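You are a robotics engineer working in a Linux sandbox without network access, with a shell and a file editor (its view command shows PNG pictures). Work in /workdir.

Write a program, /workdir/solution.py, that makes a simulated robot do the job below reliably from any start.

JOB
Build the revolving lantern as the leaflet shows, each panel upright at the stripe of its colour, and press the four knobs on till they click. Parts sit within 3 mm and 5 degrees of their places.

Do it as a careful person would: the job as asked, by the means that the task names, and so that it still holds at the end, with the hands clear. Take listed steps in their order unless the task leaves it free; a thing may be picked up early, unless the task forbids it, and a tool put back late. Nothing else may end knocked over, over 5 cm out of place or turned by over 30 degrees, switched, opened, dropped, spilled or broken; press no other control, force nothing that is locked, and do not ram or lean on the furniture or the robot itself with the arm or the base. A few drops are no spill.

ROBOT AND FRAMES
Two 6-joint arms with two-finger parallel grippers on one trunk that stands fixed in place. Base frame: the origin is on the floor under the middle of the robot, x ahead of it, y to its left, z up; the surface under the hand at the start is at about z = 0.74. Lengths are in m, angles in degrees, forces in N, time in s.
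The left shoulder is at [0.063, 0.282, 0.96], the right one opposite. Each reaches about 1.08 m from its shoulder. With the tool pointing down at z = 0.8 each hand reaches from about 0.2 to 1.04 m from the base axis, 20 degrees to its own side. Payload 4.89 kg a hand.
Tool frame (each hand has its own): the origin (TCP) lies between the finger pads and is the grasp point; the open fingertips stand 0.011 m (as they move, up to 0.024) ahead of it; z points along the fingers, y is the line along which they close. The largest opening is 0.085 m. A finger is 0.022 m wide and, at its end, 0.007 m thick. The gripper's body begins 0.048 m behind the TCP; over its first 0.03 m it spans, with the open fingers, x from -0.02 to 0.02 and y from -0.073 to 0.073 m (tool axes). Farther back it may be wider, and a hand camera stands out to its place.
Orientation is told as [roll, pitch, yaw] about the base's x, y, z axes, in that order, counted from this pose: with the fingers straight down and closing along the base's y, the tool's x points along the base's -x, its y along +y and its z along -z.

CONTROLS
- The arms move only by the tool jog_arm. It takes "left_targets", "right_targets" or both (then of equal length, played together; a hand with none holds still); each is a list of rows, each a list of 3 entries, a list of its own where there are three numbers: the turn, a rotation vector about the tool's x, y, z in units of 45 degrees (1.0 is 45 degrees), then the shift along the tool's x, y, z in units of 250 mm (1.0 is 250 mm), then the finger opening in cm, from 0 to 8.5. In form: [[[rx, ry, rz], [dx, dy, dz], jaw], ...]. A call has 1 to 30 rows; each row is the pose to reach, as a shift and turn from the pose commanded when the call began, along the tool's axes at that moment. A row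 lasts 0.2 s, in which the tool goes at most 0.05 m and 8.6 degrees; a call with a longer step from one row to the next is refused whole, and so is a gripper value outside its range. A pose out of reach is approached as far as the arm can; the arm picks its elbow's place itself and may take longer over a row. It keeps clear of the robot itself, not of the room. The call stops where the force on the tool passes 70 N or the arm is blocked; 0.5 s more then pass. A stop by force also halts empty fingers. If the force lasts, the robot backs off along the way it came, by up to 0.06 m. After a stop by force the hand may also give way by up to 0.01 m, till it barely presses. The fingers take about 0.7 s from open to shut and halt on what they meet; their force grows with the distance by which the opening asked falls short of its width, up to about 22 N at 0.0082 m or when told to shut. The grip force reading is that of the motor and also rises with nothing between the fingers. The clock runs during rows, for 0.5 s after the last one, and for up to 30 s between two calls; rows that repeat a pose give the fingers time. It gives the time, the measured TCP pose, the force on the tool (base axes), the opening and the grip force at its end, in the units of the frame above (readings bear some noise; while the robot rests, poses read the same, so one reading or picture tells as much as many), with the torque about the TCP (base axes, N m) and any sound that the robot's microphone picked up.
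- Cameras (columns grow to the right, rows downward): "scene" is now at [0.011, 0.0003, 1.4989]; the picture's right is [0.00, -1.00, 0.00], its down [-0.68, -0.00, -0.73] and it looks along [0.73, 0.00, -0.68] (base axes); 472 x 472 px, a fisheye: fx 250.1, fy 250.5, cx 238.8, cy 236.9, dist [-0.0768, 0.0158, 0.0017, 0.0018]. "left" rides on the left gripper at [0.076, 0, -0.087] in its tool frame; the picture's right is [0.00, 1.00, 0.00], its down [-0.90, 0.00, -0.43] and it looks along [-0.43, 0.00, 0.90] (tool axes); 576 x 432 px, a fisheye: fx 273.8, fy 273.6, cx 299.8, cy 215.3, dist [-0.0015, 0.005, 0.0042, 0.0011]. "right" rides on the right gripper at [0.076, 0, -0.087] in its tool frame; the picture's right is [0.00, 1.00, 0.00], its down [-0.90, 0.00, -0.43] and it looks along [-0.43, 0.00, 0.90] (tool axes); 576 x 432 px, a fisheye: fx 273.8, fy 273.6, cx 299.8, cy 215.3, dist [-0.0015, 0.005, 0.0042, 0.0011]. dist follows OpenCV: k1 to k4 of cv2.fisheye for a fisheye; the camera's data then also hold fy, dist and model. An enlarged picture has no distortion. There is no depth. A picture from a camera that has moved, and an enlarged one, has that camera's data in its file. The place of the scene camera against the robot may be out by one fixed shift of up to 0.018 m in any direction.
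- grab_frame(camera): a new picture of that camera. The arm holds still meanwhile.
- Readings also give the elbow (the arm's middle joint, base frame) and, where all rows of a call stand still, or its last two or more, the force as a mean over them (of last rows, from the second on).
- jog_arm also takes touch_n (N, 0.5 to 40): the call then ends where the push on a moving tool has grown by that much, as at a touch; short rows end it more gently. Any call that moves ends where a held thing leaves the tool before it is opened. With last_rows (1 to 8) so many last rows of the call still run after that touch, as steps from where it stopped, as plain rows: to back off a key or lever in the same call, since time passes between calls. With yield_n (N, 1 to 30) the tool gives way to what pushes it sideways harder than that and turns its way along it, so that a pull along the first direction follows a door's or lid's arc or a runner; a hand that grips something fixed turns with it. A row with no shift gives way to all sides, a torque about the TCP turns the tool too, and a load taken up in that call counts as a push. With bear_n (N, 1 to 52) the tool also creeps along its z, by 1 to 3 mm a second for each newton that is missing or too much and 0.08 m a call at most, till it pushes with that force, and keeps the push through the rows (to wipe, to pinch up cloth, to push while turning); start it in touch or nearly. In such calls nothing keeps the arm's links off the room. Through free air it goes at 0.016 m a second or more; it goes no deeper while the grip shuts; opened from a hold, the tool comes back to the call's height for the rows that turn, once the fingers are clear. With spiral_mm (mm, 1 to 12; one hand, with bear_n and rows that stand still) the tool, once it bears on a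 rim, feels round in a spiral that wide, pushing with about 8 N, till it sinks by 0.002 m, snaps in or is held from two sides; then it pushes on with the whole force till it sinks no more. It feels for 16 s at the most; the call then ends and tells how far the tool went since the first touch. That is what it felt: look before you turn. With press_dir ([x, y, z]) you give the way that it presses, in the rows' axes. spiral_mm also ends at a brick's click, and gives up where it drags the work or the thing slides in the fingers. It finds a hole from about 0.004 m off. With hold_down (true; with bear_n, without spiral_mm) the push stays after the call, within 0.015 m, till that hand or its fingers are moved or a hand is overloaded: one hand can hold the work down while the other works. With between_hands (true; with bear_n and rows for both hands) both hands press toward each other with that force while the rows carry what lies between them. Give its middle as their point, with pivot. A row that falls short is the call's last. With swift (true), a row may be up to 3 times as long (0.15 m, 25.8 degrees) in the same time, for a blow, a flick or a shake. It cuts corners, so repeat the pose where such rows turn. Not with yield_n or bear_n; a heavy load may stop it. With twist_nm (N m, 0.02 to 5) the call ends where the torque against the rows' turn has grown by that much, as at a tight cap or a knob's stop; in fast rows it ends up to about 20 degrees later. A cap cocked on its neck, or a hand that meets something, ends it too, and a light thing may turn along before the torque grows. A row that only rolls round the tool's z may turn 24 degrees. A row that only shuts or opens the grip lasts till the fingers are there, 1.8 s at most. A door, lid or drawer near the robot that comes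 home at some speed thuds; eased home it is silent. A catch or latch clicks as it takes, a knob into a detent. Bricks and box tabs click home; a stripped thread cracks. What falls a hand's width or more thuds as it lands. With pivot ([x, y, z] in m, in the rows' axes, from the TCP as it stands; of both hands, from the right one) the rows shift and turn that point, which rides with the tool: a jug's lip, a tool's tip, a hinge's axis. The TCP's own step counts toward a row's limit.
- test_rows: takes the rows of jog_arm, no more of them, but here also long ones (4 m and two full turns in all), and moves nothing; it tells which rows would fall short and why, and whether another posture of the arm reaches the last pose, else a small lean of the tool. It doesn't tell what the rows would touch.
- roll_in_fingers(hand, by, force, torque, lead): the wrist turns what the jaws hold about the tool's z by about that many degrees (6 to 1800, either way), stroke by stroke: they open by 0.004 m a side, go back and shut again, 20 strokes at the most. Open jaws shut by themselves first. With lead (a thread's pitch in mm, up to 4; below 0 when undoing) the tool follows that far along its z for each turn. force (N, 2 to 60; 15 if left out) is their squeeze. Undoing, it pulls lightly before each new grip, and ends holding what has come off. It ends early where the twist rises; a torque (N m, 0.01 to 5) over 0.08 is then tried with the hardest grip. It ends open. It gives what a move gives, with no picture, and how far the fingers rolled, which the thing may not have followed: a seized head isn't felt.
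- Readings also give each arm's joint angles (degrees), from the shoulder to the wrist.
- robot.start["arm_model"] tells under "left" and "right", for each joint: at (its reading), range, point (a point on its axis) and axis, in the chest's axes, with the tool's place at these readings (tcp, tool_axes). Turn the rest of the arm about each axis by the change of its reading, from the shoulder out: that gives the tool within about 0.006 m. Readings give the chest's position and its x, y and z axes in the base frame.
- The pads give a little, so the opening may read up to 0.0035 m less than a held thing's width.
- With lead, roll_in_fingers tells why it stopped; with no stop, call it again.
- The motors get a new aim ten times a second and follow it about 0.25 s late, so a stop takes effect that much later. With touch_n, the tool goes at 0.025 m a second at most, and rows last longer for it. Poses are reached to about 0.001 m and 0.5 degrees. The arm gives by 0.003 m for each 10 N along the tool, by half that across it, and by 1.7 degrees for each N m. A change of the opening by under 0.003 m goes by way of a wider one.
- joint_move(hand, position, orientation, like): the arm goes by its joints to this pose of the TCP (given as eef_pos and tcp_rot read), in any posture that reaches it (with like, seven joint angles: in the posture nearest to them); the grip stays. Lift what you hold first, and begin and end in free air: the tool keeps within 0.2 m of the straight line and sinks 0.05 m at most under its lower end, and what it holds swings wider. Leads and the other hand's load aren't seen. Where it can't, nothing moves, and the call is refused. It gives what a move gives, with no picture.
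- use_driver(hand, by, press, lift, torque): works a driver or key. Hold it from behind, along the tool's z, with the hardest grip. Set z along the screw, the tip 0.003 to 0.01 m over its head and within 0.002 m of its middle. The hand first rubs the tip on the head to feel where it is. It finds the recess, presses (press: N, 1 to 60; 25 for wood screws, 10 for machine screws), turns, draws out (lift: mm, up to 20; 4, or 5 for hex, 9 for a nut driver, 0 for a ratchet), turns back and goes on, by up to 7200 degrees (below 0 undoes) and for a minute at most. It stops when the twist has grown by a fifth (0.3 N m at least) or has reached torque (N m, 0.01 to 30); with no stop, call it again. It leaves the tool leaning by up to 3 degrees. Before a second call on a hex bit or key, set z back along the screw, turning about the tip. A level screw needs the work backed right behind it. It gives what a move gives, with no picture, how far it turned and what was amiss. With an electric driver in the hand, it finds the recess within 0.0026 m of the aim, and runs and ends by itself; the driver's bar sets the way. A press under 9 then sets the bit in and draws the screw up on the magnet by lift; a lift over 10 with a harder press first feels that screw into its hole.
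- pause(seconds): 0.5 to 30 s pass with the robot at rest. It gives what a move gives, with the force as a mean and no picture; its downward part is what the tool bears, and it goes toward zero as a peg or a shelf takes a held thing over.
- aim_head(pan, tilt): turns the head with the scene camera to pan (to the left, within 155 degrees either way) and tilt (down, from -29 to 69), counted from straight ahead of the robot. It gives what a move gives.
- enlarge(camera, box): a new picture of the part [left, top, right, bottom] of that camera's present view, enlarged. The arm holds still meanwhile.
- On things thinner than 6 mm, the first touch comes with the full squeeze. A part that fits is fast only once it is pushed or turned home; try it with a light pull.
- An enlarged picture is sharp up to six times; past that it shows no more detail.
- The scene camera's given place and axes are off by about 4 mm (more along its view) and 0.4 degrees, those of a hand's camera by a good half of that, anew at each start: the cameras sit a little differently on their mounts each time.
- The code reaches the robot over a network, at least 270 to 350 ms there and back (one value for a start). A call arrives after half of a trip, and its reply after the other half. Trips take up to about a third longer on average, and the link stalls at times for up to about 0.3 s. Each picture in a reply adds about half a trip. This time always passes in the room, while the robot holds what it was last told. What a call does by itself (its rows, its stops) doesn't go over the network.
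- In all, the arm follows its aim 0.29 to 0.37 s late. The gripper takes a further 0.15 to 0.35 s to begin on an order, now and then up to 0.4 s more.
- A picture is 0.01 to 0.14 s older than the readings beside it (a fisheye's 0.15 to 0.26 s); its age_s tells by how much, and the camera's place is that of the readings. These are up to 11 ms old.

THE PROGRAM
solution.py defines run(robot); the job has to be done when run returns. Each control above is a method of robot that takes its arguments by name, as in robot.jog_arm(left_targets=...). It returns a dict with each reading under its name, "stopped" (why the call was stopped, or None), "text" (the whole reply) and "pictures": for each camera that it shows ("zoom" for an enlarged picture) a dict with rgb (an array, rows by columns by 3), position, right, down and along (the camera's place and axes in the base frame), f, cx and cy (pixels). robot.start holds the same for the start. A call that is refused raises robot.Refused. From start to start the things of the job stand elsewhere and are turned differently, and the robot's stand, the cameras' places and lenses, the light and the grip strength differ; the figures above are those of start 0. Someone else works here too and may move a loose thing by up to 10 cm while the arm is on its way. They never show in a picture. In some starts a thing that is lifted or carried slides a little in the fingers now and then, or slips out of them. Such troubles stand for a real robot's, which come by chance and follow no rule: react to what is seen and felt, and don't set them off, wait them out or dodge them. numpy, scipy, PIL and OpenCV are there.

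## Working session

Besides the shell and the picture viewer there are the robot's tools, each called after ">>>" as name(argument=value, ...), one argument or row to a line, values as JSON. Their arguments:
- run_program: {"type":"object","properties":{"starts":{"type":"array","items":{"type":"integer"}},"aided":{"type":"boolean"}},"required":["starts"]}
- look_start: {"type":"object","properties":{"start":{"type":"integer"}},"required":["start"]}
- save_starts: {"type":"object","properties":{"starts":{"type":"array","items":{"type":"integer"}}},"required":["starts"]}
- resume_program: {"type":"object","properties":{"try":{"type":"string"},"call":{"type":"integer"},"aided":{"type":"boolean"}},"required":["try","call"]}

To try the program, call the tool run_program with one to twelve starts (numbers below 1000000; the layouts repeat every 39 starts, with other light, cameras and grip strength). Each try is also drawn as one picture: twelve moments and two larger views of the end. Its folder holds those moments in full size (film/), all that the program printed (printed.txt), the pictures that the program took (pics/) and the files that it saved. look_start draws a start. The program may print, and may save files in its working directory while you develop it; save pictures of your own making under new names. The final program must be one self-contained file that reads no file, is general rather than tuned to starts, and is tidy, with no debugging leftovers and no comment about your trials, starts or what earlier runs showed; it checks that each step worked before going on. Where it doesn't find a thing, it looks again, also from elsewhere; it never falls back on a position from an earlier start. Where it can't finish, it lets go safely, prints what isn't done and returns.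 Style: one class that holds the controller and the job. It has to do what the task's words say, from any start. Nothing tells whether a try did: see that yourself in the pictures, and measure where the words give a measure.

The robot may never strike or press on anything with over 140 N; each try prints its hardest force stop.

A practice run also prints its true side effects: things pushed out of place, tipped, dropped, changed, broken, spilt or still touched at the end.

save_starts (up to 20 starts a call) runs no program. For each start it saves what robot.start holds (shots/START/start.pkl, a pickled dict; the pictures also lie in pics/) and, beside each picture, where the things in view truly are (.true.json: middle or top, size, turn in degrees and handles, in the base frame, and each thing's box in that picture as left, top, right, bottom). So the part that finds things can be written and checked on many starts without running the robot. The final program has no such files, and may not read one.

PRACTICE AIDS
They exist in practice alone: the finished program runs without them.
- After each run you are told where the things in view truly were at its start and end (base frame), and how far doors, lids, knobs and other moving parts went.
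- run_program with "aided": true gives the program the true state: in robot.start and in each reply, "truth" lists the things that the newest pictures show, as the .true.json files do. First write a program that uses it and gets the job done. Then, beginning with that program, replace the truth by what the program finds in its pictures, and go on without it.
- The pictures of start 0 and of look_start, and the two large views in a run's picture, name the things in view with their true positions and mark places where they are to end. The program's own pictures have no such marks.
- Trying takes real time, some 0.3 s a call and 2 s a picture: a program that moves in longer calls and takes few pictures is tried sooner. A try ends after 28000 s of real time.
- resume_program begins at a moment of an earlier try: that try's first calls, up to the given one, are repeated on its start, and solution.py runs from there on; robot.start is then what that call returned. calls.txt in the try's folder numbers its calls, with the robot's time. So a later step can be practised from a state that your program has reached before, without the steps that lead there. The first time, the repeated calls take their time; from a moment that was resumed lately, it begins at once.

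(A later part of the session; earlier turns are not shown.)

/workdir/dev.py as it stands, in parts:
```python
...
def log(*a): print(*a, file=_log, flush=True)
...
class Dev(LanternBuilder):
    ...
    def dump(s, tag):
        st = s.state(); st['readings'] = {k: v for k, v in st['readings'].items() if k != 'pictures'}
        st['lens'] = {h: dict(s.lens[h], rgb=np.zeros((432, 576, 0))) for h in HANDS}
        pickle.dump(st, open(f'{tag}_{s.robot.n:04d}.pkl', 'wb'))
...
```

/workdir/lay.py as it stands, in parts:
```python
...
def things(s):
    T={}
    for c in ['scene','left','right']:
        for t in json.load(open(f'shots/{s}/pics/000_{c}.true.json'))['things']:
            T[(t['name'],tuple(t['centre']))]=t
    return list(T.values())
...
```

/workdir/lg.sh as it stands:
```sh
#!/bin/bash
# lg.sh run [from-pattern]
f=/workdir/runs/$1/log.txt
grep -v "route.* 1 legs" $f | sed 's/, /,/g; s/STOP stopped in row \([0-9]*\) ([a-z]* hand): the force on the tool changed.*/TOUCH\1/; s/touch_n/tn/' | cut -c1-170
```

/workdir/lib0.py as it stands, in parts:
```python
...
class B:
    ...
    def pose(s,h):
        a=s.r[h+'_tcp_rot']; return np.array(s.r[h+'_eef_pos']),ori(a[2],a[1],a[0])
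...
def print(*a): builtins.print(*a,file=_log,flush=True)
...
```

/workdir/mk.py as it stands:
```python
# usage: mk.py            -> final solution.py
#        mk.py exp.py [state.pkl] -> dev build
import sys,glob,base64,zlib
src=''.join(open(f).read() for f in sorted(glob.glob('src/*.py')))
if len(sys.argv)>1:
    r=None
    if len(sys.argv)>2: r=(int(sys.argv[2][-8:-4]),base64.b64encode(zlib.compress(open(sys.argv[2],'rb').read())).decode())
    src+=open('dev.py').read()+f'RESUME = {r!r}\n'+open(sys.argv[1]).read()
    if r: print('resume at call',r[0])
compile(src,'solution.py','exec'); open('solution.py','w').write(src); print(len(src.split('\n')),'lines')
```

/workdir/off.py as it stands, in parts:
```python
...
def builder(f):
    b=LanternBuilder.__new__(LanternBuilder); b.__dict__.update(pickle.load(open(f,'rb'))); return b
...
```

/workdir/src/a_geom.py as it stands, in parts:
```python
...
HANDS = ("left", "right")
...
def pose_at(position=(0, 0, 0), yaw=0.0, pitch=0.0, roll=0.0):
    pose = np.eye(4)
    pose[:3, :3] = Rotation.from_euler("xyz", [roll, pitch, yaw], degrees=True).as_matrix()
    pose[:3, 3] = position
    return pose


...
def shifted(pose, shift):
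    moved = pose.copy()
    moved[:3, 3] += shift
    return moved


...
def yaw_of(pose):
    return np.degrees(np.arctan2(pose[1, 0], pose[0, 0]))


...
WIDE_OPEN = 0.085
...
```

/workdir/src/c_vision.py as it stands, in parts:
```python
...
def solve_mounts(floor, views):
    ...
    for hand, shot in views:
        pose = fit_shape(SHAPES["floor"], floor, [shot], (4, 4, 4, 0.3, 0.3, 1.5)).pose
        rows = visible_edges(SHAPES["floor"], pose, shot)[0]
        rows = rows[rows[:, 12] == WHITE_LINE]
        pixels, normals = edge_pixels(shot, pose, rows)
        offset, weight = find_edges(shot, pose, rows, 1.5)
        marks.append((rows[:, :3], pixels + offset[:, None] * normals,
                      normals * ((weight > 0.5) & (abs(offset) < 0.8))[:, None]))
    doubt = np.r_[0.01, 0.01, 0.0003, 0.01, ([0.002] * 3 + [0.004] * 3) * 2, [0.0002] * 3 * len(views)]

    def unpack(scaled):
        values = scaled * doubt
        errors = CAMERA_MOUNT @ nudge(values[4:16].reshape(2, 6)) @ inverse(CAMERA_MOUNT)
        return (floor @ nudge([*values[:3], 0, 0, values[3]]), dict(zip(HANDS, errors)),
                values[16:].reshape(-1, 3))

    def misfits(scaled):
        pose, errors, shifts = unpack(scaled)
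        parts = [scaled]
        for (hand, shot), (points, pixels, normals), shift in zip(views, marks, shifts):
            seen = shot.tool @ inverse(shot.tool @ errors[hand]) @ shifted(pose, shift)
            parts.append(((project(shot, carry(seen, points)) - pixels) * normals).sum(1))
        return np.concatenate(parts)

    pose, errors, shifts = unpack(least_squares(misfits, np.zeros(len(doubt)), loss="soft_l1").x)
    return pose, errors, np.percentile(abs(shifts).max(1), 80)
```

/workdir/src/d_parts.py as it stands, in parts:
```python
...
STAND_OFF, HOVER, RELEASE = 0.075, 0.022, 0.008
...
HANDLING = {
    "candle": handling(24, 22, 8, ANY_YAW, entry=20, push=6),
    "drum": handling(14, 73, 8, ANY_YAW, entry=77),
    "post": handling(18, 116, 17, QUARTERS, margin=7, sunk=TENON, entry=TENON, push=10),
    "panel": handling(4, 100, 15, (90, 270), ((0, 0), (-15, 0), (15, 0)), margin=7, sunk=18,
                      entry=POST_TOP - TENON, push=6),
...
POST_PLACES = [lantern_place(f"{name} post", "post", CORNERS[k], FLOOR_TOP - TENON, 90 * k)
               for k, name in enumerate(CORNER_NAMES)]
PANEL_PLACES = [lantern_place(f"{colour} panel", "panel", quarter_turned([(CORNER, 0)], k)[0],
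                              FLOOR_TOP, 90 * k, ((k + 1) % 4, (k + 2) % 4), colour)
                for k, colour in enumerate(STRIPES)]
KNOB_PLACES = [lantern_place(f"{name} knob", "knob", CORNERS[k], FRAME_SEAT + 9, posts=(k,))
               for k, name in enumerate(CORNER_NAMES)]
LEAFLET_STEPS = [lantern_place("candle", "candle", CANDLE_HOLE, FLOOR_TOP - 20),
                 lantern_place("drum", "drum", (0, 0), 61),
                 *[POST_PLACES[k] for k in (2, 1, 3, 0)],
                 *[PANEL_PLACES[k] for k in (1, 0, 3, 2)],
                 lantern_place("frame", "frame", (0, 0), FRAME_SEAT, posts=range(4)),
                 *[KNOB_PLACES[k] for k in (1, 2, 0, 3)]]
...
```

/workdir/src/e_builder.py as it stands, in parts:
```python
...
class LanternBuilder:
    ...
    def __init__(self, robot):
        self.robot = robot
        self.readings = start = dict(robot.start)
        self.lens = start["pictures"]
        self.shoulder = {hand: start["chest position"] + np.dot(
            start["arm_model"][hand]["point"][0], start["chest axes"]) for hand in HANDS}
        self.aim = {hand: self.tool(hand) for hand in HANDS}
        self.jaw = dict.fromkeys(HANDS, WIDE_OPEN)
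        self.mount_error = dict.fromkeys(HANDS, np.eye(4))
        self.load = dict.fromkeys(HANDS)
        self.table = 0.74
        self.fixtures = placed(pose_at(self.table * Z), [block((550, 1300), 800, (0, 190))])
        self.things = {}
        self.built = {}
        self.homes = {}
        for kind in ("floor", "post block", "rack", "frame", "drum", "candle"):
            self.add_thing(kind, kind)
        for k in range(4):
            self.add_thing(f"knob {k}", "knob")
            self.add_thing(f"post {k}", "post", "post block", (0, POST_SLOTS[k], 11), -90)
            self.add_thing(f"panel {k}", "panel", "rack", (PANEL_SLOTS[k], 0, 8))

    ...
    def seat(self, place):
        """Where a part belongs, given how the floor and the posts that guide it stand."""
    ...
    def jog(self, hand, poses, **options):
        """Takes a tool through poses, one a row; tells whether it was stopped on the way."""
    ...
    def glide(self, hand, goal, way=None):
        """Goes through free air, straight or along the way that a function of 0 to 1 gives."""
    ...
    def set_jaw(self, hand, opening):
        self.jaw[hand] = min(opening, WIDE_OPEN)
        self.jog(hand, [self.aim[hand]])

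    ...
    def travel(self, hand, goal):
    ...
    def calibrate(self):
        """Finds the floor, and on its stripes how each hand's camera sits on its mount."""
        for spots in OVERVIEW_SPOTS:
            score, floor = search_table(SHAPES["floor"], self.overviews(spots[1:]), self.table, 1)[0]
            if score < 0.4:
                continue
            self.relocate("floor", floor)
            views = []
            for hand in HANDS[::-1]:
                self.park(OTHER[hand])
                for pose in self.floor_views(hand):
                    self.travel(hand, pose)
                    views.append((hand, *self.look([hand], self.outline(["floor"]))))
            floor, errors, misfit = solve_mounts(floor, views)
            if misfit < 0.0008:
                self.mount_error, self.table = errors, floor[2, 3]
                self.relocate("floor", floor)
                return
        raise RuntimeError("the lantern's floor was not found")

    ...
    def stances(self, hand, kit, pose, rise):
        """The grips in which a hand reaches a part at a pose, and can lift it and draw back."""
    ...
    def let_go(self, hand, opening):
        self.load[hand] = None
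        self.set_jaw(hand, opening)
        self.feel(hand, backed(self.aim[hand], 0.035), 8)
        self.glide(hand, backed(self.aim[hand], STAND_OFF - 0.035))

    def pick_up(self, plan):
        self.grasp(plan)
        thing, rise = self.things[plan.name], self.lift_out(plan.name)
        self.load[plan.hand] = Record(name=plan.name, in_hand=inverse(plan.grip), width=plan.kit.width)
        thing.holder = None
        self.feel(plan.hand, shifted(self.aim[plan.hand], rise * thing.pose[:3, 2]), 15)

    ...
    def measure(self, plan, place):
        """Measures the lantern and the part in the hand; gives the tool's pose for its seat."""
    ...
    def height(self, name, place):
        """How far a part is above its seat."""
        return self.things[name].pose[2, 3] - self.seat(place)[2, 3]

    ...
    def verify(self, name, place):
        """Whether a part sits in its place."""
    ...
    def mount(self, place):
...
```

```bash
cd /workdir && python - <<'E'
p='src/c_vision.py'; s=open(p).read()
s=s.replace("0.01, 0.01, 0.0003, 0.01, ([0.002] * 3 + [0.004] * 3) * 2, [0.0002] * 3 * len(views)]","0.01, 0.01, 0.0005, 0.01, ([0.003] * 3 + [0.004] * 3) * 2, [0.0003] * 3 * len(views)]")
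s=s.replace(', loss="soft_l1")',')')
open(p,'w').write(s)
p='src/e_builder.py'; s=open(p).read()
s=s.replace("misfit < 0.0008","misfit < 0.001")
open(p,'w').write(s)
E
cat > t12.py <<'E'
exec(open('off.py').read())
for s in (1,2,3,7,8,11,13,15,16,19):
    b=builder(glob.glob(f'runs/018_start{s}/end_*.pkl')[0])
    print(s,' '.join(f"{n.replace(' ','')[:5]}({t.pose[0,3]*1e3:.0f},{t.pose[1,3]*1e3:.0f},{yaw_of(t.pose):.0f})" for n,t in b.things.items() if t.holder is None),[b.things[f'panel {k}'].colour for k in range(4)])
E
python t12.py
```

```text
1 floor(824,-20,0) postb(746,-240,-21) rack(734,195,15) frame(938,-325,38) drum(1006,167,0) candl(794,-473,0) knob0(747,409,0) knob1(821,358,0) knob2(812,515,0) knob3(878,288,0) ['yellow', 'blue', 'red', 'green']
2 floor(875,-120,-0) postb(717,-319,-4) rack(928,97,-11) frame(756,-593,3) drum(911,377,0) candl(814,-276,0) knob0(742,201,0) knob1(811,297,0) knob2(829,394,0) knob3(867,224,0) ['yellow', 'blue', 'red', 'green']
3 floor(875,79,0) postb(776,-149,20) rack(873,309,6) frame(1064,-231,-40) drum(986,512,0) candl(984,-455,0) knob0(730,348,0) knob1(795,586,0) knob2(756,453,0) knob3(855,480,0) ['yellow', 'blue', 'red', 'green']
7 floor(825,-120,-0) postb(810,-350,13) rack(791,82,5) frame(783,-634,-1) drum(955,283,0) candl(682,-376,0) knob0(777,325,0) knob1(693,288,0) knob2(738,194,0) knob3(846,225,0) ['yellow', 'blue', 'red', 'green']
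8 floor(825,79,-0) postb(767,-198,-0) rack(828,266,-1) frame(1007,-198,40) drum(989,327,0) candl(836,-240,0) knob0(672,355,0) knob1(784,491,0) knob2(737,399,0) knob3(704,313,0) ['yellow', 'blue', 'red', 'green']
11 floor(875,30,-0) postb(766,-232,27) rack(875,235,5) frame(1006,-286,-38) drum(974,432,0) candl(773,-431,0) knob0(735,464,0) knob1(819,433,0) knob2(716,218,0) knob3(722,347,0) ['yellow', 'blue', 'red', 'green']
13 floor(874,30,0) postb(749,-251,-9) rack(777,254,13) frame(959,-194,-0) drum(1038,416,0) candl(857,-312,0) knob0(745,474,0) knob1(680,405,0) knob2(832,441,0) knob3(928,378,0) ['yellow', 'blue', 'red', 'green']
15 floor(824,-71,-0) postb(761,-306,3) rack(914,118,-4) frame(934,-272,-9) drum(1058,331,0) candl(645,-422,0) knob0(746,412,0) knob1(657,193,0) knob2(734,300,0) knob3(759,73,0) ['yellow', 'blue', 'red', 'green']
16 floor(876,-21,-0) postb(833,-287,-8) rack(816,188,13) frame(1009,-226,3) drum(1005,256,0) candl(718,-107,0) knob0(753,354,0) knob1(925,440,0) knob2(980,404,0) knob3(836,340,0) ['yellow', 'blue', 'red', 'green']
19 floor(826,-21,-0) postb(670,-259,2) rack(907,171,-8) frame(910,-339,-26) drum(1043,357,0) candl(730,-442,0) knob0(756,440,0) knob1(756,374,0) knob2(907,413,0) knob3(775,200,0) ['yellow', 'blue', 'red', 'green']
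```

```bash
cd /workdir && cat > t13.py <<'E'
exec(open('off.py').read())
def best(b,hand,kind,pose,rise):
    return min(((round(s.effort,2),s.grip.tilt) for s in b.stances(hand,HANDLING[kind],pose,rise)),default=(9,0))
b=builder(glob.glob(f'runs/018_start1/end_*.pkl')[0])
for pl,hands in ((PANEL_PLACES[0],HANDS),(PANEL_PLACES[3],HANDS[:1]),(POST_PLACES[2],HANDS[1:]),(POST_PLACES[1],HANDS[1:]),(LEAFLET_STEPS[10],HANDS[1:]),(KNOB_PLACES[1],HANDS[:1])):
  for h in hands:
    print(pl.title,h,' y=-120..80')
    for x in (.875,.85,.825,.8,.775,.75):
        print('  ',x,[best(b,h,pl.kind,pose_at((x,y,.74))@pl.seat,HANDLING[pl.kind].entry+HOVER) for y in (-.12,-.07,-.02,.03,.08)])
print('rack green')
for x in (1.01,.99,.97,.95,.93,.91):
    print('  ',x,[best(b,'left','panel',pose_at((x,y,.748),0,-3),.03) for y in (.08,.14,.2,.26,.32)])
E
python t13.py | sed 's/np.float64//g; s/, /,/g; s/((/(/g; s/),\([-0-9]*\))/ \1)/g'
```

```text
green panel left  y=-120..80
   0.875 [(9,0),(9,0),(9,0),(9,0),(9,0)]
   0.85 [(9,0),(9,0),(9,0),(2.8 -50),(2.46 50)]
   0.825 [(9,0),(2.79 -50),(2.25 -50),(1.73 -42),(1.36 -35)]
   0.8 [(2.48 -50),(1.85 -42),(1.37 -35),(0.98 -30),(0.68 -25)]
   0.775 [(1.69 -42),(1.18 -35),(0.83 -30),(0.52 -18),(0.31 -10)]
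   0.75 [(1.13 -35),(0.73 -25),(0.41 -18),(0.2 -10),(0.13 0)]
green panel right  y=-120..80
   0.875 [(9,0),(9,0),(9,0),(9,0),(9,0)]
   0.85 [(2.17 42),(2.51 50),(2.9 -50),(9,0),(9,0)]
   0.825 [(1.14 -30),(1.43 -35),(1.8 -42),(2.31 -50),(2.98 -50)]
   0.8 [(0.48 -18),(0.73 -25),(1.06 -30),(1.49 -35),(1.99 -42)]
   0.775 [(0.17 -10),(0.35 -18),(0.59 -25),(0.86 -30),(1.28 -35)]
   0.75 [(0.07 0),(0.16 -10),(0.28 -10),(0.5 -18),(0.81 -30)]
yellow panel left  y=-120..80
   0.875 [(2.42 -50),(1.45 -42),(0.82 -30),(0.52 -25),(0.27 -18)]
   0.85 [(1.81 -42),(1.02 -35),(0.57 -25),(0.31 -18),(0.27 -18)]
   0.825 [(1.43 -35),(0.75 -30),(0.49 -18),(0.27 -18),(0.09 -10)]
   0.8 [(1.02 -35),(0.52 -25),(0.27 -18),(0.09 -10),(0.09 -10)]
   0.775 [(0.75 -30),(0.33 -18),(0.14 -10),(0.09 -10),(0.01 0)]
   0.75 [(0.53 -25),(0.28 -18),(0.09 -10),(0.01 0),(0.01 0)]
green-blue post right  y=-120..80
   0.875 [(0.51 -25),(0.74 -30),(1.11 -35),(1.93 -42),(9,0)]
   0.85 [(0.27 -18),(0.51 -25),(0.75 -30),(1.32 -35),(2.38 -50)]
   0.825 [(0.13 -10),(0.27 -18),(0.52 -25),(0.85 -30),(1.57 -42)]
   0.8 [(0.08 -10),(0.14 -10),(0.27 -18),(0.55 -25),(1.06 -35)]
   0.775 [(0.09 -10),(0.09 -10),(0.21 -10),(0.36 -18),(0.75 -30)]
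   0.75 [(0.0 0),(0.09 -10),(0.09 -10),(0.27 -18),(0.52 -25)]
yellow-green post right  y=-120..80
   0.875 [(0.16 -10),(0.27 -18),(0.33 -18),(0.52 -25),(0.83 -30)]
   0.85 [(0.08 -10),(0.08 -10),(0.27 -18),(0.3 -18),(0.53 -25)]
   0.825 [(0.08 -10),(0.08 -10),(0.08 -10),(0.27 -18),(0.32 -18)]
   0.8 [(0.0 0),(0.05 0),(0.08 -10),(0.09 -10),(0.27 -18)]
   0.775 [(0.0 0),(0.0 0),(0.01 0),(0.09 -10),(0.09 -10)]
   0.75 [(0.0 0),(0.0 0),(0.0 0),(0.0 0),(0.09 -10)]
frame right  y=-120..80
   0.875 [(0.07 0),(0.07 0),(0.08 -10),(0.17 -10),(0.27 -18)]
   0.85 [(0.0 0),(0.04 0),(0.06 0),(0.09 -10),(0.22 -10)]
   0.825 [(0.0 0),(0.0 0),(0.0 0),(0.05 0),(0.09 -10)]
   0.8 [(0.0 0),(0.0 0),(0.0 0),(0.0 0),(0.08 0)]
   0.775 [(0.0 0),(0.0 0),(0.0 0),(0.0 0),(0.01 0)]
   0.75 [(0.0 0),(0.0 0),(0.0 0),(0.0 0),(0.01 0)]
yellow-green knob left  y=-120..80
   0.875 [(2.77 -50),(1.75 -42),(1.17 -35),(0.79 -30),(0.54 -25)]
   0.85 [(2.06 -50),(1.36 -35),(0.83 -30),(0.54 -25),(0.47 -18)]
   0.825 [(1.46 -42),(0.99 -30),(0.58 -25),(0.47 -18),(0.26 -18)]
   0.8 [(1.04 -35),(0.73 -30),(0.51 -25),(0.27 -18),(0.14 -10)]
   0.775 [(0.75 -30),(0.51 -25),(0.26 -18),(0.17 -10),(0.08 -10)]
   0.75 [(0.53 -25),(0.29 -18),(0.26 -18),(0.08 -10),(0.08 -10)]
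rack green
   1.01 [(9,0),(9,0),(9,0),(9,0),(9,0)]
   0.99 [(9,0),(9,0),(9,0),(9,0),(9,0)]
   0.97 [(2.63 -42),(1.96 35),(1.64 30),(1.51 18),(1.42 10)]
   0.95 [(1.41 -30),(0.9 -25),(0.66 -18),(0.49 10),(0.36 10)]
   0.93 [(0.68 -25),(0.39 -18),(0.2 -10),(0.12 0),(0.09 0)]
   0.91 [(0.35 -18),(0.17 -10),(0.09 0),(0.09 0),(0.09 0)]
```

```bash
cd /workdir && cat > x1.py <<'E'
def experiment(b):
    for place in LEAFLET_STEPS[8:11]: b.mount(place)
    place=LEAFLET_STEPS[13]; b.dump('state')
    plan=b.plan([f'knob {k}' for k in range(4)],b.seat(place)); b.pick_up(plan); hand=plan.hand
    b.travel(hand, shifted(b.seat(place) @ plan.turn @ plan.grip, (.01 + HOVER) * Z))
    b.glide(hand, shifted(b.measure(plan, place), .017 * Z))
    seated=b.measure(plan,place); b.glide(hand,shifted(seated,.013*Z)); b.dump('state')
    for k in range(22):
        b.jog(hand,[shifted(b.aim[hand],-.00105*Z)]*3); log('H',round(b.height(plan.name,place)*1e3,1))
        if b.readings[hand+'_ft_force'][2]>30: break
    b.things[plan.name].holder='floor'
    b.let_go(hand,plan.kit.width+RELEASE); b.set_jaw(hand,WIDE_OPEN); b.verify(plan.name,place)
E
ls runs/017_start0/end*; python mk.py x1.py runs/017_start0/end_0372.pkl
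```

```text
runs/017_start0/end_0372.pkl
resume at call 372
1382 lines
```

>>> resume_program(
  try="017_start0",
  call=372,
)

```text
start 0: the program ran to its end; ended at 1071 s after 106 calls; force stops 0; side effects: none; picture: runs/019_start0/film.png
truly, at the start (base frame, m): stub candle middle [0.705, -0.151, 0.759], turned 117.0 degrees; picture drum middle [1.027, 0.469, 0.784], turned 104.0 degrees; grooved post middle [0.799, -0.258, 0.836], turned -105.0 degrees; grooved post middle [0.785, -0.308, 0.836], turned -105.0 degrees; grooved post middle [0.771, -0.358, 0.836], turned -105.0 degrees; grooved post middle [0.757, -0.408, 0.836], turned -105.0 degrees; red blossom panel middle [0.808, 0.167, 0.813], turned -90.0 degrees; yellow butterfly panel middle [0.724, 0.166, 0.813], turned -90.0 degrees; green lotus panel middle [0.85, 0.167, 0.813], turned -90.0 degrees; blue moon panel middle [0.766, 0.167, 0.813], turned -90.0 degrees; top frame middle [0.969, -0.231, 0.744], turned -84.0 degrees; corner knob middle [0.632, 0.235, 0.752], turned 111.0 degrees; corner knob middle [0.683, 0.429, 0.752], turned -81.0 degrees; corner knob middle [0.914, 0.31, 0.752], turned 56.0 degrees; corner knob middle [0.712, 0.293, 0.752], turned 76.0 degrees; post block middle [0.778, -0.333, 0.755], turned -105.0 degrees
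truly, at the end (base frame, m): stub candle middle [0.825, -0.043, 0.769], turned 25.0 degrees; picture drum middle [0.825, -0.02, 0.846], turned 75.0 degrees; grooved post middle [0.89, 0.045, 0.835], turned -180.0 degrees; grooved post middle [0.89, -0.085, 0.835], turned 90.0 degrees; grooved post middle [0.76, 0.045, 0.835], turned -89.0 degrees; grooved post middle [0.76, -0.085, 0.835], turned 0.0 degrees; red blossom panel middle [0.76, -0.02, 0.835], turned -90.0 degrees; yellow butterfly panel middle [0.825, -0.084, 0.835], turned -180.0 degrees; green lotus panel middle [0.85, 0.167, 0.813], turned -90.0 degrees; blue moon panel middle [0.825, 0.045, 0.835], turned 0.0 degrees; top frame middle [0.826, -0.02, 0.906], turned 0.0 degrees; corner knob middle [0.632, 0.235, 0.752], turned 111.0 degrees; corner knob middle [0.683, 0.429, 0.752], turned -81.0 degrees; corner knob middle [0.914, 0.31, 0.752], turned 56.0 degrees; corner knob middle [0.712, 0.293, 0.752], turned 76.0 degrees; lantern floor middle [0.825, -0.02, 0.808], turned -90.0 degrees
^
  File "solution.py", line 1354, in route
    t = _t.process_time(); r = super().route(hand, goal); log(f'  route {hand} {len(r)-1} legs {_t.process_time()-t:.1f}s'); return r
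                               ~~~~~~~~~~~~~^^^^^^^^^^^^
  File "solution.py", line 960, in route
    raise RuntimeError(f"there is no clear way for the {hand} hand")
RuntimeError: there is no clear way for the right hand
```

```bash
cd /workdir && ./lg.sh 019_start0 | sed -n '/MOUNT/,$p' | grep -v "fit floor\|route" | awk '/MOUNT/{m++} {if (m>=3 || $0 !~ /^   j.* n[0-9]*  p/) print}' | cut -c1-140 | head -150
```

```text
== MOUNT yellow panel call 372 t0
 plan ['panel 0'] ('panel 0','right',array([ 90.,-10.,  0.]),array([-0.    ,-0.0166, 0.1257]),0,np.float64(2.5)) 2.8s
  fit rack @378 m0.99 d[-1.67,0.83,0.0,0.0,0.0,0.07] at[0.7903 0.167  0.7389] 0.3s
  fit panel 0 @378 m1.00 d[-0.01,-0.95,-0.0,0.0,-0.06,0.15] at[0.7272 0.1657 0.7468] 0.3s
   j381 t848.0 r n15 {'tn': 5} p[0.7197,0.1486,0.8761] r[-3.3,-9.9,90.4] F[0.1,1.0,-0.2] T[-0.02,-0.04,0.03] g0.0184  
   j382 t849.8 r n4 {'tn': 3} p[0.7205,0.1494,0.8724] r[-3.3,-10.0,90.4] F[0.3,0.1,-0.2] T[0.0,-0.01,0.0] g0.0184  
   j384 t854.1 r n8 {'tn': 15} p[0.7186,0.1495,0.9032] r[-3.3,-10.0,90.4] F[0.0,0.6,0.0] T[0.01,0.03,0.02] g0.004  
  fit post 0 @389 m0.87 d[-0.0,0.02,-0.0,-0.13,-0.0,0.33] at[ 0.7601 -0.085   0.7489] 0.3s
  fit post 2 @389 m0.85 d[0.01,0.01,-0.0,-0.06,0.06,-0.01] at[ 0.8901 -0.0851  0.7489] 0.3s
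  fit panel 0 @389 m0.97 d[-0.6,-0.03,0.82,0.17,-0.0,0.11] at[ 0.8262 -0.0867  0.9215] 0.7s
  fit post 0 @393 m0.87 d[0.01,0.0,-0.0,-0.02,-0.0,0.25] at[ 0.7601 -0.0851  0.7489] 0.3s
  fit post 2 @393 m0.84 d[0.02,0.0,-0.0,-0.02,0.04,-0.13] at[ 0.8901 -0.0852  0.7489] 0.3s
  fit panel 0 @393 m0.94 d[-0.01,0.03,-0.03,0.11,-0.02,0.15] at[ 0.8253 -0.0846  0.9067] 0.7s
   j396 t881.5 r n8 {'tn': 2.5} p[0.8083,-0.0842,1.0214] r[0.4,-9.9,0.1] F[0.5,0.2,-0.8] T[-0.01,0.01,0.02] g0.004  
   j397 t885.3 r n14 {'tn': 3} p[0.8076,-0.0849,0.9805] r[0.4,-9.9,0.1] F[0.1,-0.9,-0.1] T[0.02,0.0,0.02] g0.004  
   j398 t889.1 r n14 {'tn': 3.0} p[0.8077,-0.0849,0.9414] r[0.4,-9.9,0.1] F[-0.2,0.2,-0.2] T[0.01,0.0,0.03] g0.004  
   j399 t892.9 r n14 {'tn': 3.0} p[0.8079,-0.085,0.9012] r[0.4,-9.9,0.1] F[0.2,-0.4,0.2] T[0.04,-0.02,0.0] g0.004  
   j400 t894.1 r n1 {'tn': 3.0} p[0.8077,-0.0847,0.8984] r[0.3,-9.9,0.0] F[0.2,0.8,0.0] T[0.01,0.01,-0.01] g0.004  
   j401 t896.5 r n9 {'tn': 3.0} p[0.8078,-0.0848,0.8949] r[0.3,-9.9,0.0] F[0.0,-0.2,0.6] T[0.01,0.0,-0.07] g0.004  TOUCH8
   j403 t901.1 r n9 {'tn': 8} p[0.8014,-0.084,0.929] r[0.3,-9.9,0.1] F[-0.2,0.1,-0.3] T[-0.01,-0.02,0.0] g0.012  
  fit panel 0 @407 m1.00 d[-0.07,-0.0,-0.33,-0.07,-0.27,0.34] at[ 0.8247 -0.0847  0.7681] 0.4s
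 VERIFY panel 0 True [-0.13,-0.03,-0.72,-0.15,-0.21,0.19]
== MOUNT red panel call 408 t906.5
 plan ['panel 2'] ('panel 2','left',array([-90.,-10.,  0.]),array([0.    ,0.0166,0.1257]),-180,np.float64(2.62)) 4.3s
  fit rack @414 m0.99 d[1.46,-0.72,0.0,0.0,0.0,-0.11] at[0.7917 0.1663 0.7389] 0.3s
  fit panel 2 @414 m0.96 d[-0.31,0.27,-0.0,0.0,-0.02,0.21] at[0.8127 0.1665 0.7468] 0.3s
   j417 t935.3 l n15 {'tn': 5} p[0.8043,0.1841,0.8745] r[3.7,-10.4,-90.6] F[0.4,0.0,0.6] T[-0.02,0.02,-0.03] g0.0184  
   j418 t936.9 l n3 {'tn': 3} p[0.8044,0.1834,0.871] r[3.7,-10.4,-90.6] F[0.3,0.4,0.2] T[0.0,0.04,0.0] g0.0184  
   j420 t941.4 l n8 {'tn': 15} p[0.802,0.184,0.9014] r[3.7,-9.9,-90.6] F[-1.2,-0.4,-0.4] T[0.05,-0.01,-0.01] g0.0042  
  fit post 1 @425 m0.86 d[-0.03,0.01,0.0,-0.11,-0.09,-0.07] at[0.7607 0.0453 0.7489] 0.3s
  fit post 0 @425 m0.87 d[0.0,0.02,-0.0,-0.02,0.13,-0.04] at[ 0.7607 -0.0847  0.7489] 0.3s
  fit panel 2 @425 m0.97 d[0.37,0.92,-1.02,0.06,-0.12,0.24] at[ 0.76   -0.0188  0.9225] 0.4s
  fit post 1 @429 m0.91 d[-0.0,0.01,-0.0,-0.0,-0.03,-0.06] at[0.7605 0.0453 0.7489] 0.5s
  fit post 0 @429 m0.89 d[-0.05,0.03,-0.0,-0.01,-0.05,0.23] at[ 0.7608 -0.0847  0.7489] 0.3s
  fit panel 2 @429 m0.96 d[0.22,-0.07,-0.04,-0.06,0.04,-0.16] at[ 0.7603 -0.0185  0.9067] 0.5s
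   j432 t966.2 l n8 {'tn': 2.5} p[0.7594,-0.0039,1.019] r[0.0,-9.9,-89.9] F[-0.4,-0.6,-0.1] T[0.02,0.02,0.01] g0.0042  
   j433 t970.0 l n14 {'tn': 3} p[0.76,-0.0036,0.979] r[0.0,-9.9,-89.9] F[-0.8,0.2,-0.4] T[0.01,-0.04,0.01] g0.0042  
   j434 t973.7 l n14 {'tn': 3.0} p[0.7592,-0.0033,0.9391] r[0.0,-9.9,-89.9] F[-0.1,0.9,0.6] T[-0.04,-0.03,-0.03] g0.0042  
   j435 t977.5 l n14 {'tn': 3.0} p[0.7595,-0.0039,0.8995] r[0.1,-9.9,-89.9] F[-0.5,0.8,-0.9] T[0.02,-0.02,0.01] g0.0042  
   j436 t978.7 l n1 {'tn': 3.0} p[0.7596,-0.004,0.8965] r[0.0,-9.9,-89.9] F[0.6,0.5,0.1] T[-0.04,0.01,-0.02] g0.0042  
   j437 t980.7 l n8 {'tn': 3.0} p[0.7597,-0.0039,0.8936] r[0.0,-9.9,-89.9] F[0.1,0.0,0.5] T[0.0,0.02,-0.01] g0.0042  TOUCH5
   j439 t985.5 l n9 {'tn': 8} p[0.7591,0.0022,0.928] r[0.1,-9.9,-89.9] F[-0.1,0.4,0.5] T[0.01,0.02,0.01] g0.0121  
  fit panel 2 @443 m0.98 d[0.02,-0.0,-0.46,-0.01,0.04,0.19] at[ 0.7606 -0.0199  0.7683] 0.4s
 VERIFY panel 2 True [0.26,0.37,-0.53,0.03,-0.01,-179.88]
== MOUNT frame call 444 t990.8
 plan ['frame'] ('frame','right',array([-90.,  0.,  0.]),array([-0.065 , 0.    , 0.0252]),90,np.float64(1.22)) 0.9s
   j445 t999.4 l n15  p[0.6105,0.1744,1.0681] r[-0.2,-34.9,-41.8] F[0.5,0.6,-0.5] T[-0.02,0.01,0.02] g0.0854  
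   j446 t1007.0 r n30  p[0.9048,-0.238,0.969] r[0.1,0.0,-83.8] F[0.9,0.1,0.4] T[0.06,0.02,-0.01] g0.0847  
   j447 t1008.1 r n1  p[0.9047,-0.238,0.969] r[0.1,0.0,-83.8] F[-0.3,0.8,-0.7] T[0.02,-0.01,-0.01] g0.0847  
   j448 t1010.7 r n8  p[0.9046,-0.2394,0.8402] r[0.1,0.0,-83.7] F[-0.7,-0.1,-0.6] T[-0.01,0.02,0.01] g0.0847  
   j449 t1012.0 r n1  p[0.9046,-0.2394,0.8403] r[0.1,0.0,-83.7] F[-0.5,-0.5,-1.4] T[0.04,0.0,0.05] g0.0847  
  fit frame @451 m1.00 d[-0.0,0.25,-0.0,0.0,0.0,0.09] at[ 0.9686 -0.2317  0.7389] 0.4s
   j452 t1016.1 r n1  p[0.9046,-0.2394,0.8403] r[0.1,0.0,-83.7] F[-0.8,-0.5,-0.7] T[-0.03,-0.02,0.03] g0.0476  
   j453 t1017.7 r n3  p[0.9045,-0.2394,0.8243] r[0.1,0.0,-83.7] F[-0.5,0.3,-0.9] T[0.04,-0.01,0.02] g0.0476  
   j454 t1021.7 r n15 {'tn': 5} p[0.9048,-0.2385,0.7677] r[0.1,0.0,-83.7] F[-0.2,0.1,0.5] T[-0.03,-0.02,0.0] g0.0476  
   j455 t1023.5 r n4 {'tn': 3} p[0.9041,-0.2393,0.7653] r[0.1,0.0,-83.7] F[0.2,0.0,0.2] T[0.01,0.0,0.01] g0.0479  
   j456 t1025.7 r n1  p[0.904,-0.2396,0.7645] r[0.2,0.0,-83.7] F[0.0,-0.2,-0.1] T[-0.01,0.07,0.0] g0.0279  
   j457 t1027.5 r n4 {'tn': 15} p[0.9046,-0.2396,0.7766] r[0.0,0.0,-83.8] F[0.7,0.1,-1.5] T[-0.01,0.04,0.0] g0.0279  
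   j458 t1031.5 r n11  p[0.8641,-0.2386,0.9864] r[0.0,0.0,-83.7] F[-0.7,0.1,-0.6] T[-0.01,0.06,0.0] g0.0279  
   j459 t1036.7 r n21  p[0.8257,-0.0847,0.9865] r[-0.1,0.1,0.0] F[-0.2,0.0,-1.7] T[-0.08,-0.01,0.0] g0.0279  
   j460 t1038.2 r n3  p[0.8256,-0.0849,0.9671] r[-0.1,0.1,0.0] F[0.3,-0.2,-1.2] T[-0.03,-0.03,-0.01] g0.0279  
  fit post 0 @462 m0.92 d[0.04,0.01,0.0,0.08,-0.0,0.37] at[ 0.7605 -0.0851  0.7489] 0.3s
  fit post 2 @462 m0.94 d[-0.01,-0.0,0.0,0.01,-0.03,0.05] at[ 0.8905 -0.0851  0.7489] 0.3s
  fit post 3 @462 m0.88 d[0.03,0.01,-0.0,0.04,0.05,-0.59] at[0.8904 0.0448 0.7489] 0.3s
  fit post 1 @462 m0.92 d[0.03,0.01,0.0,-0.0,0.18,0.19] at[0.7604 0.0449 0.7489] 0.5s
  fit frame @462 m0.96 d[0.71,-0.21,1.07,0.09,0.0,-0.07] at[ 0.8248 -0.0202  0.9405] 0.6s
   j464 t1046.0 r n3  p[0.8265,-0.0847,0.9521] r[-0.1,0.1,0.0] F[-0.7,0.3,-0.6] T[-0.05,-0.02,0.0] g0.0279  
  fit post 0 @466 m0.89 d[0.04,0.01,-0.0,0.05,0.02,0.36] at[ 0.7606 -0.0851  0.7489] 0.3s
  fit post 2 @466 m0.90 d[-0.01,-0.0,-0.0,0.05,-0.05,0.09] at[ 0.8905 -0.0851  0.7489] 0.3s
  fit post 3 @466 m0.94 d[0.02,0.01,-0.0,-0.01,-0.01,-0.44] at[0.8904 0.0448 0.7489] 0.3s
  fit post 1 @466 m0.94 d[0.01,0.01,0.0,-0.04,0.02,0.07] at[0.7605 0.0449 0.7489] 0.5s
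  fit frame @466 m0.93 d[0.15,-0.15,0.06,0.03,0.03,0.05] at[ 0.8255 -0.0202  0.9256] 0.6s
   j468 t1053.7 r n3  p[0.8262,-0.0849,0.9485] r[-0.1,0.1,0.0] F[-0.3,0.4,-0.8] T[-0.03,-0.03,-0.03] g0.0279  
   j469 t1056.5 r n9 {'tn': 2.5} p[0.8262,-0.0851,0.941] r[-0.1,0.1,0.0] F[-0.3,-1.3,-1.2] T[-0.05,0.01,-0.02] g0.0279  
   j470 t1058.3 r n4 {'tn': 3} p[0.8266,-0.0839,0.9293] r[-0.1,0.1,0.0] F[0.2,-0.3,-0.7] T[-0.03,0.03,0.0] g0.0279  
   j471 t1060.5 r n8 {'tn': 3.0} p[0.8272,-0.0849,0.9265] r[0.2,0.0,0.0] F[0.4,0.1,0.8] T[0.08,-0.06,0.02] g0.0279  TOUCH7
   j472 t1062.1 r n1  p[0.8272,-0.0849,0.9264] r[0.1,0.0,0.0] F[-0.2,1.0,0.8] T[0.05,0.04,0.01] g0.0361  
   j473 t1064.9 r n9 {'tn': 8} p[0.827,-0.0848,0.9617] r[0.2,0.0,0.0] F[-0.5,0.7,0.7] T[-0.02,-0.02,0.0] g0.0361  
   j474 t1066.7 r n4  p[0.8268,-0.0848,1.003] r[0.1,0.0,0.0] F[0.0,0.1,0.0] T[0.0,-0.01,-0.01] g0.0361  
   j475 t1068.7 r n1  p[0.8268,-0.0848,1.0029] r[0.1,0.0,0.0] F[-0.2,0.0,-0.6] T[-0.02,-0.05,0.01] g0.0854  
  fit frame @477 m0.95 d[0.38,-0.04,-0.09,0.02,0.01,0.06] at[ 0.8262 -0.0198  0.9002] 0.6s
 VERIFY frame True [0.77,0.34,0.33,0.09,-0.01,90.06]
 plan ['knob 0','knob 1','knob 2','knob 3'] ('knob 1','right',array([ 45.,-10.,  0.]),array([-0.002 ,-0.002 , 0.0282]),0,np.float64(2.74)) 4
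Traceback (most recent call last):
  File "solution.py",line 1366,in run
    try: experiment(b)
         ~~~~~~~~~~^^^
  File "solution.py",line 1373,in experiment
    plan=b.plan([f'knob {k}' for k in range(4)],b.seat(place)); b.pick_up(plan); hand=plan.hand
                                                                ~~~~~~~~~^^^^^^
  File "solution.py",line 1212,in pick_up
    self.grasp(plan)
    ~~~~~~~~~~^^^^^^
  File "solution.py",line 1199,in grasp
    self.approach(plan)
    ~~~~~~~~~~~~~^^^^^^
  File "solution.py",line 1183,in approach
    self.travel(hand,backed(thing.pose @ plan.grip,STAND_OFF))
    ~~~~~~~~~~~^^^^^^^^^^^^^^^^^^^^^^^^^^^^^^^^^^^^^^^^^^^^^^^^^
  File "solution.py",line 965,in travel
    raise RuntimeError(f"there is no clear way for the {hand} hand")
RuntimeError: there is no clear way for the right hand
```

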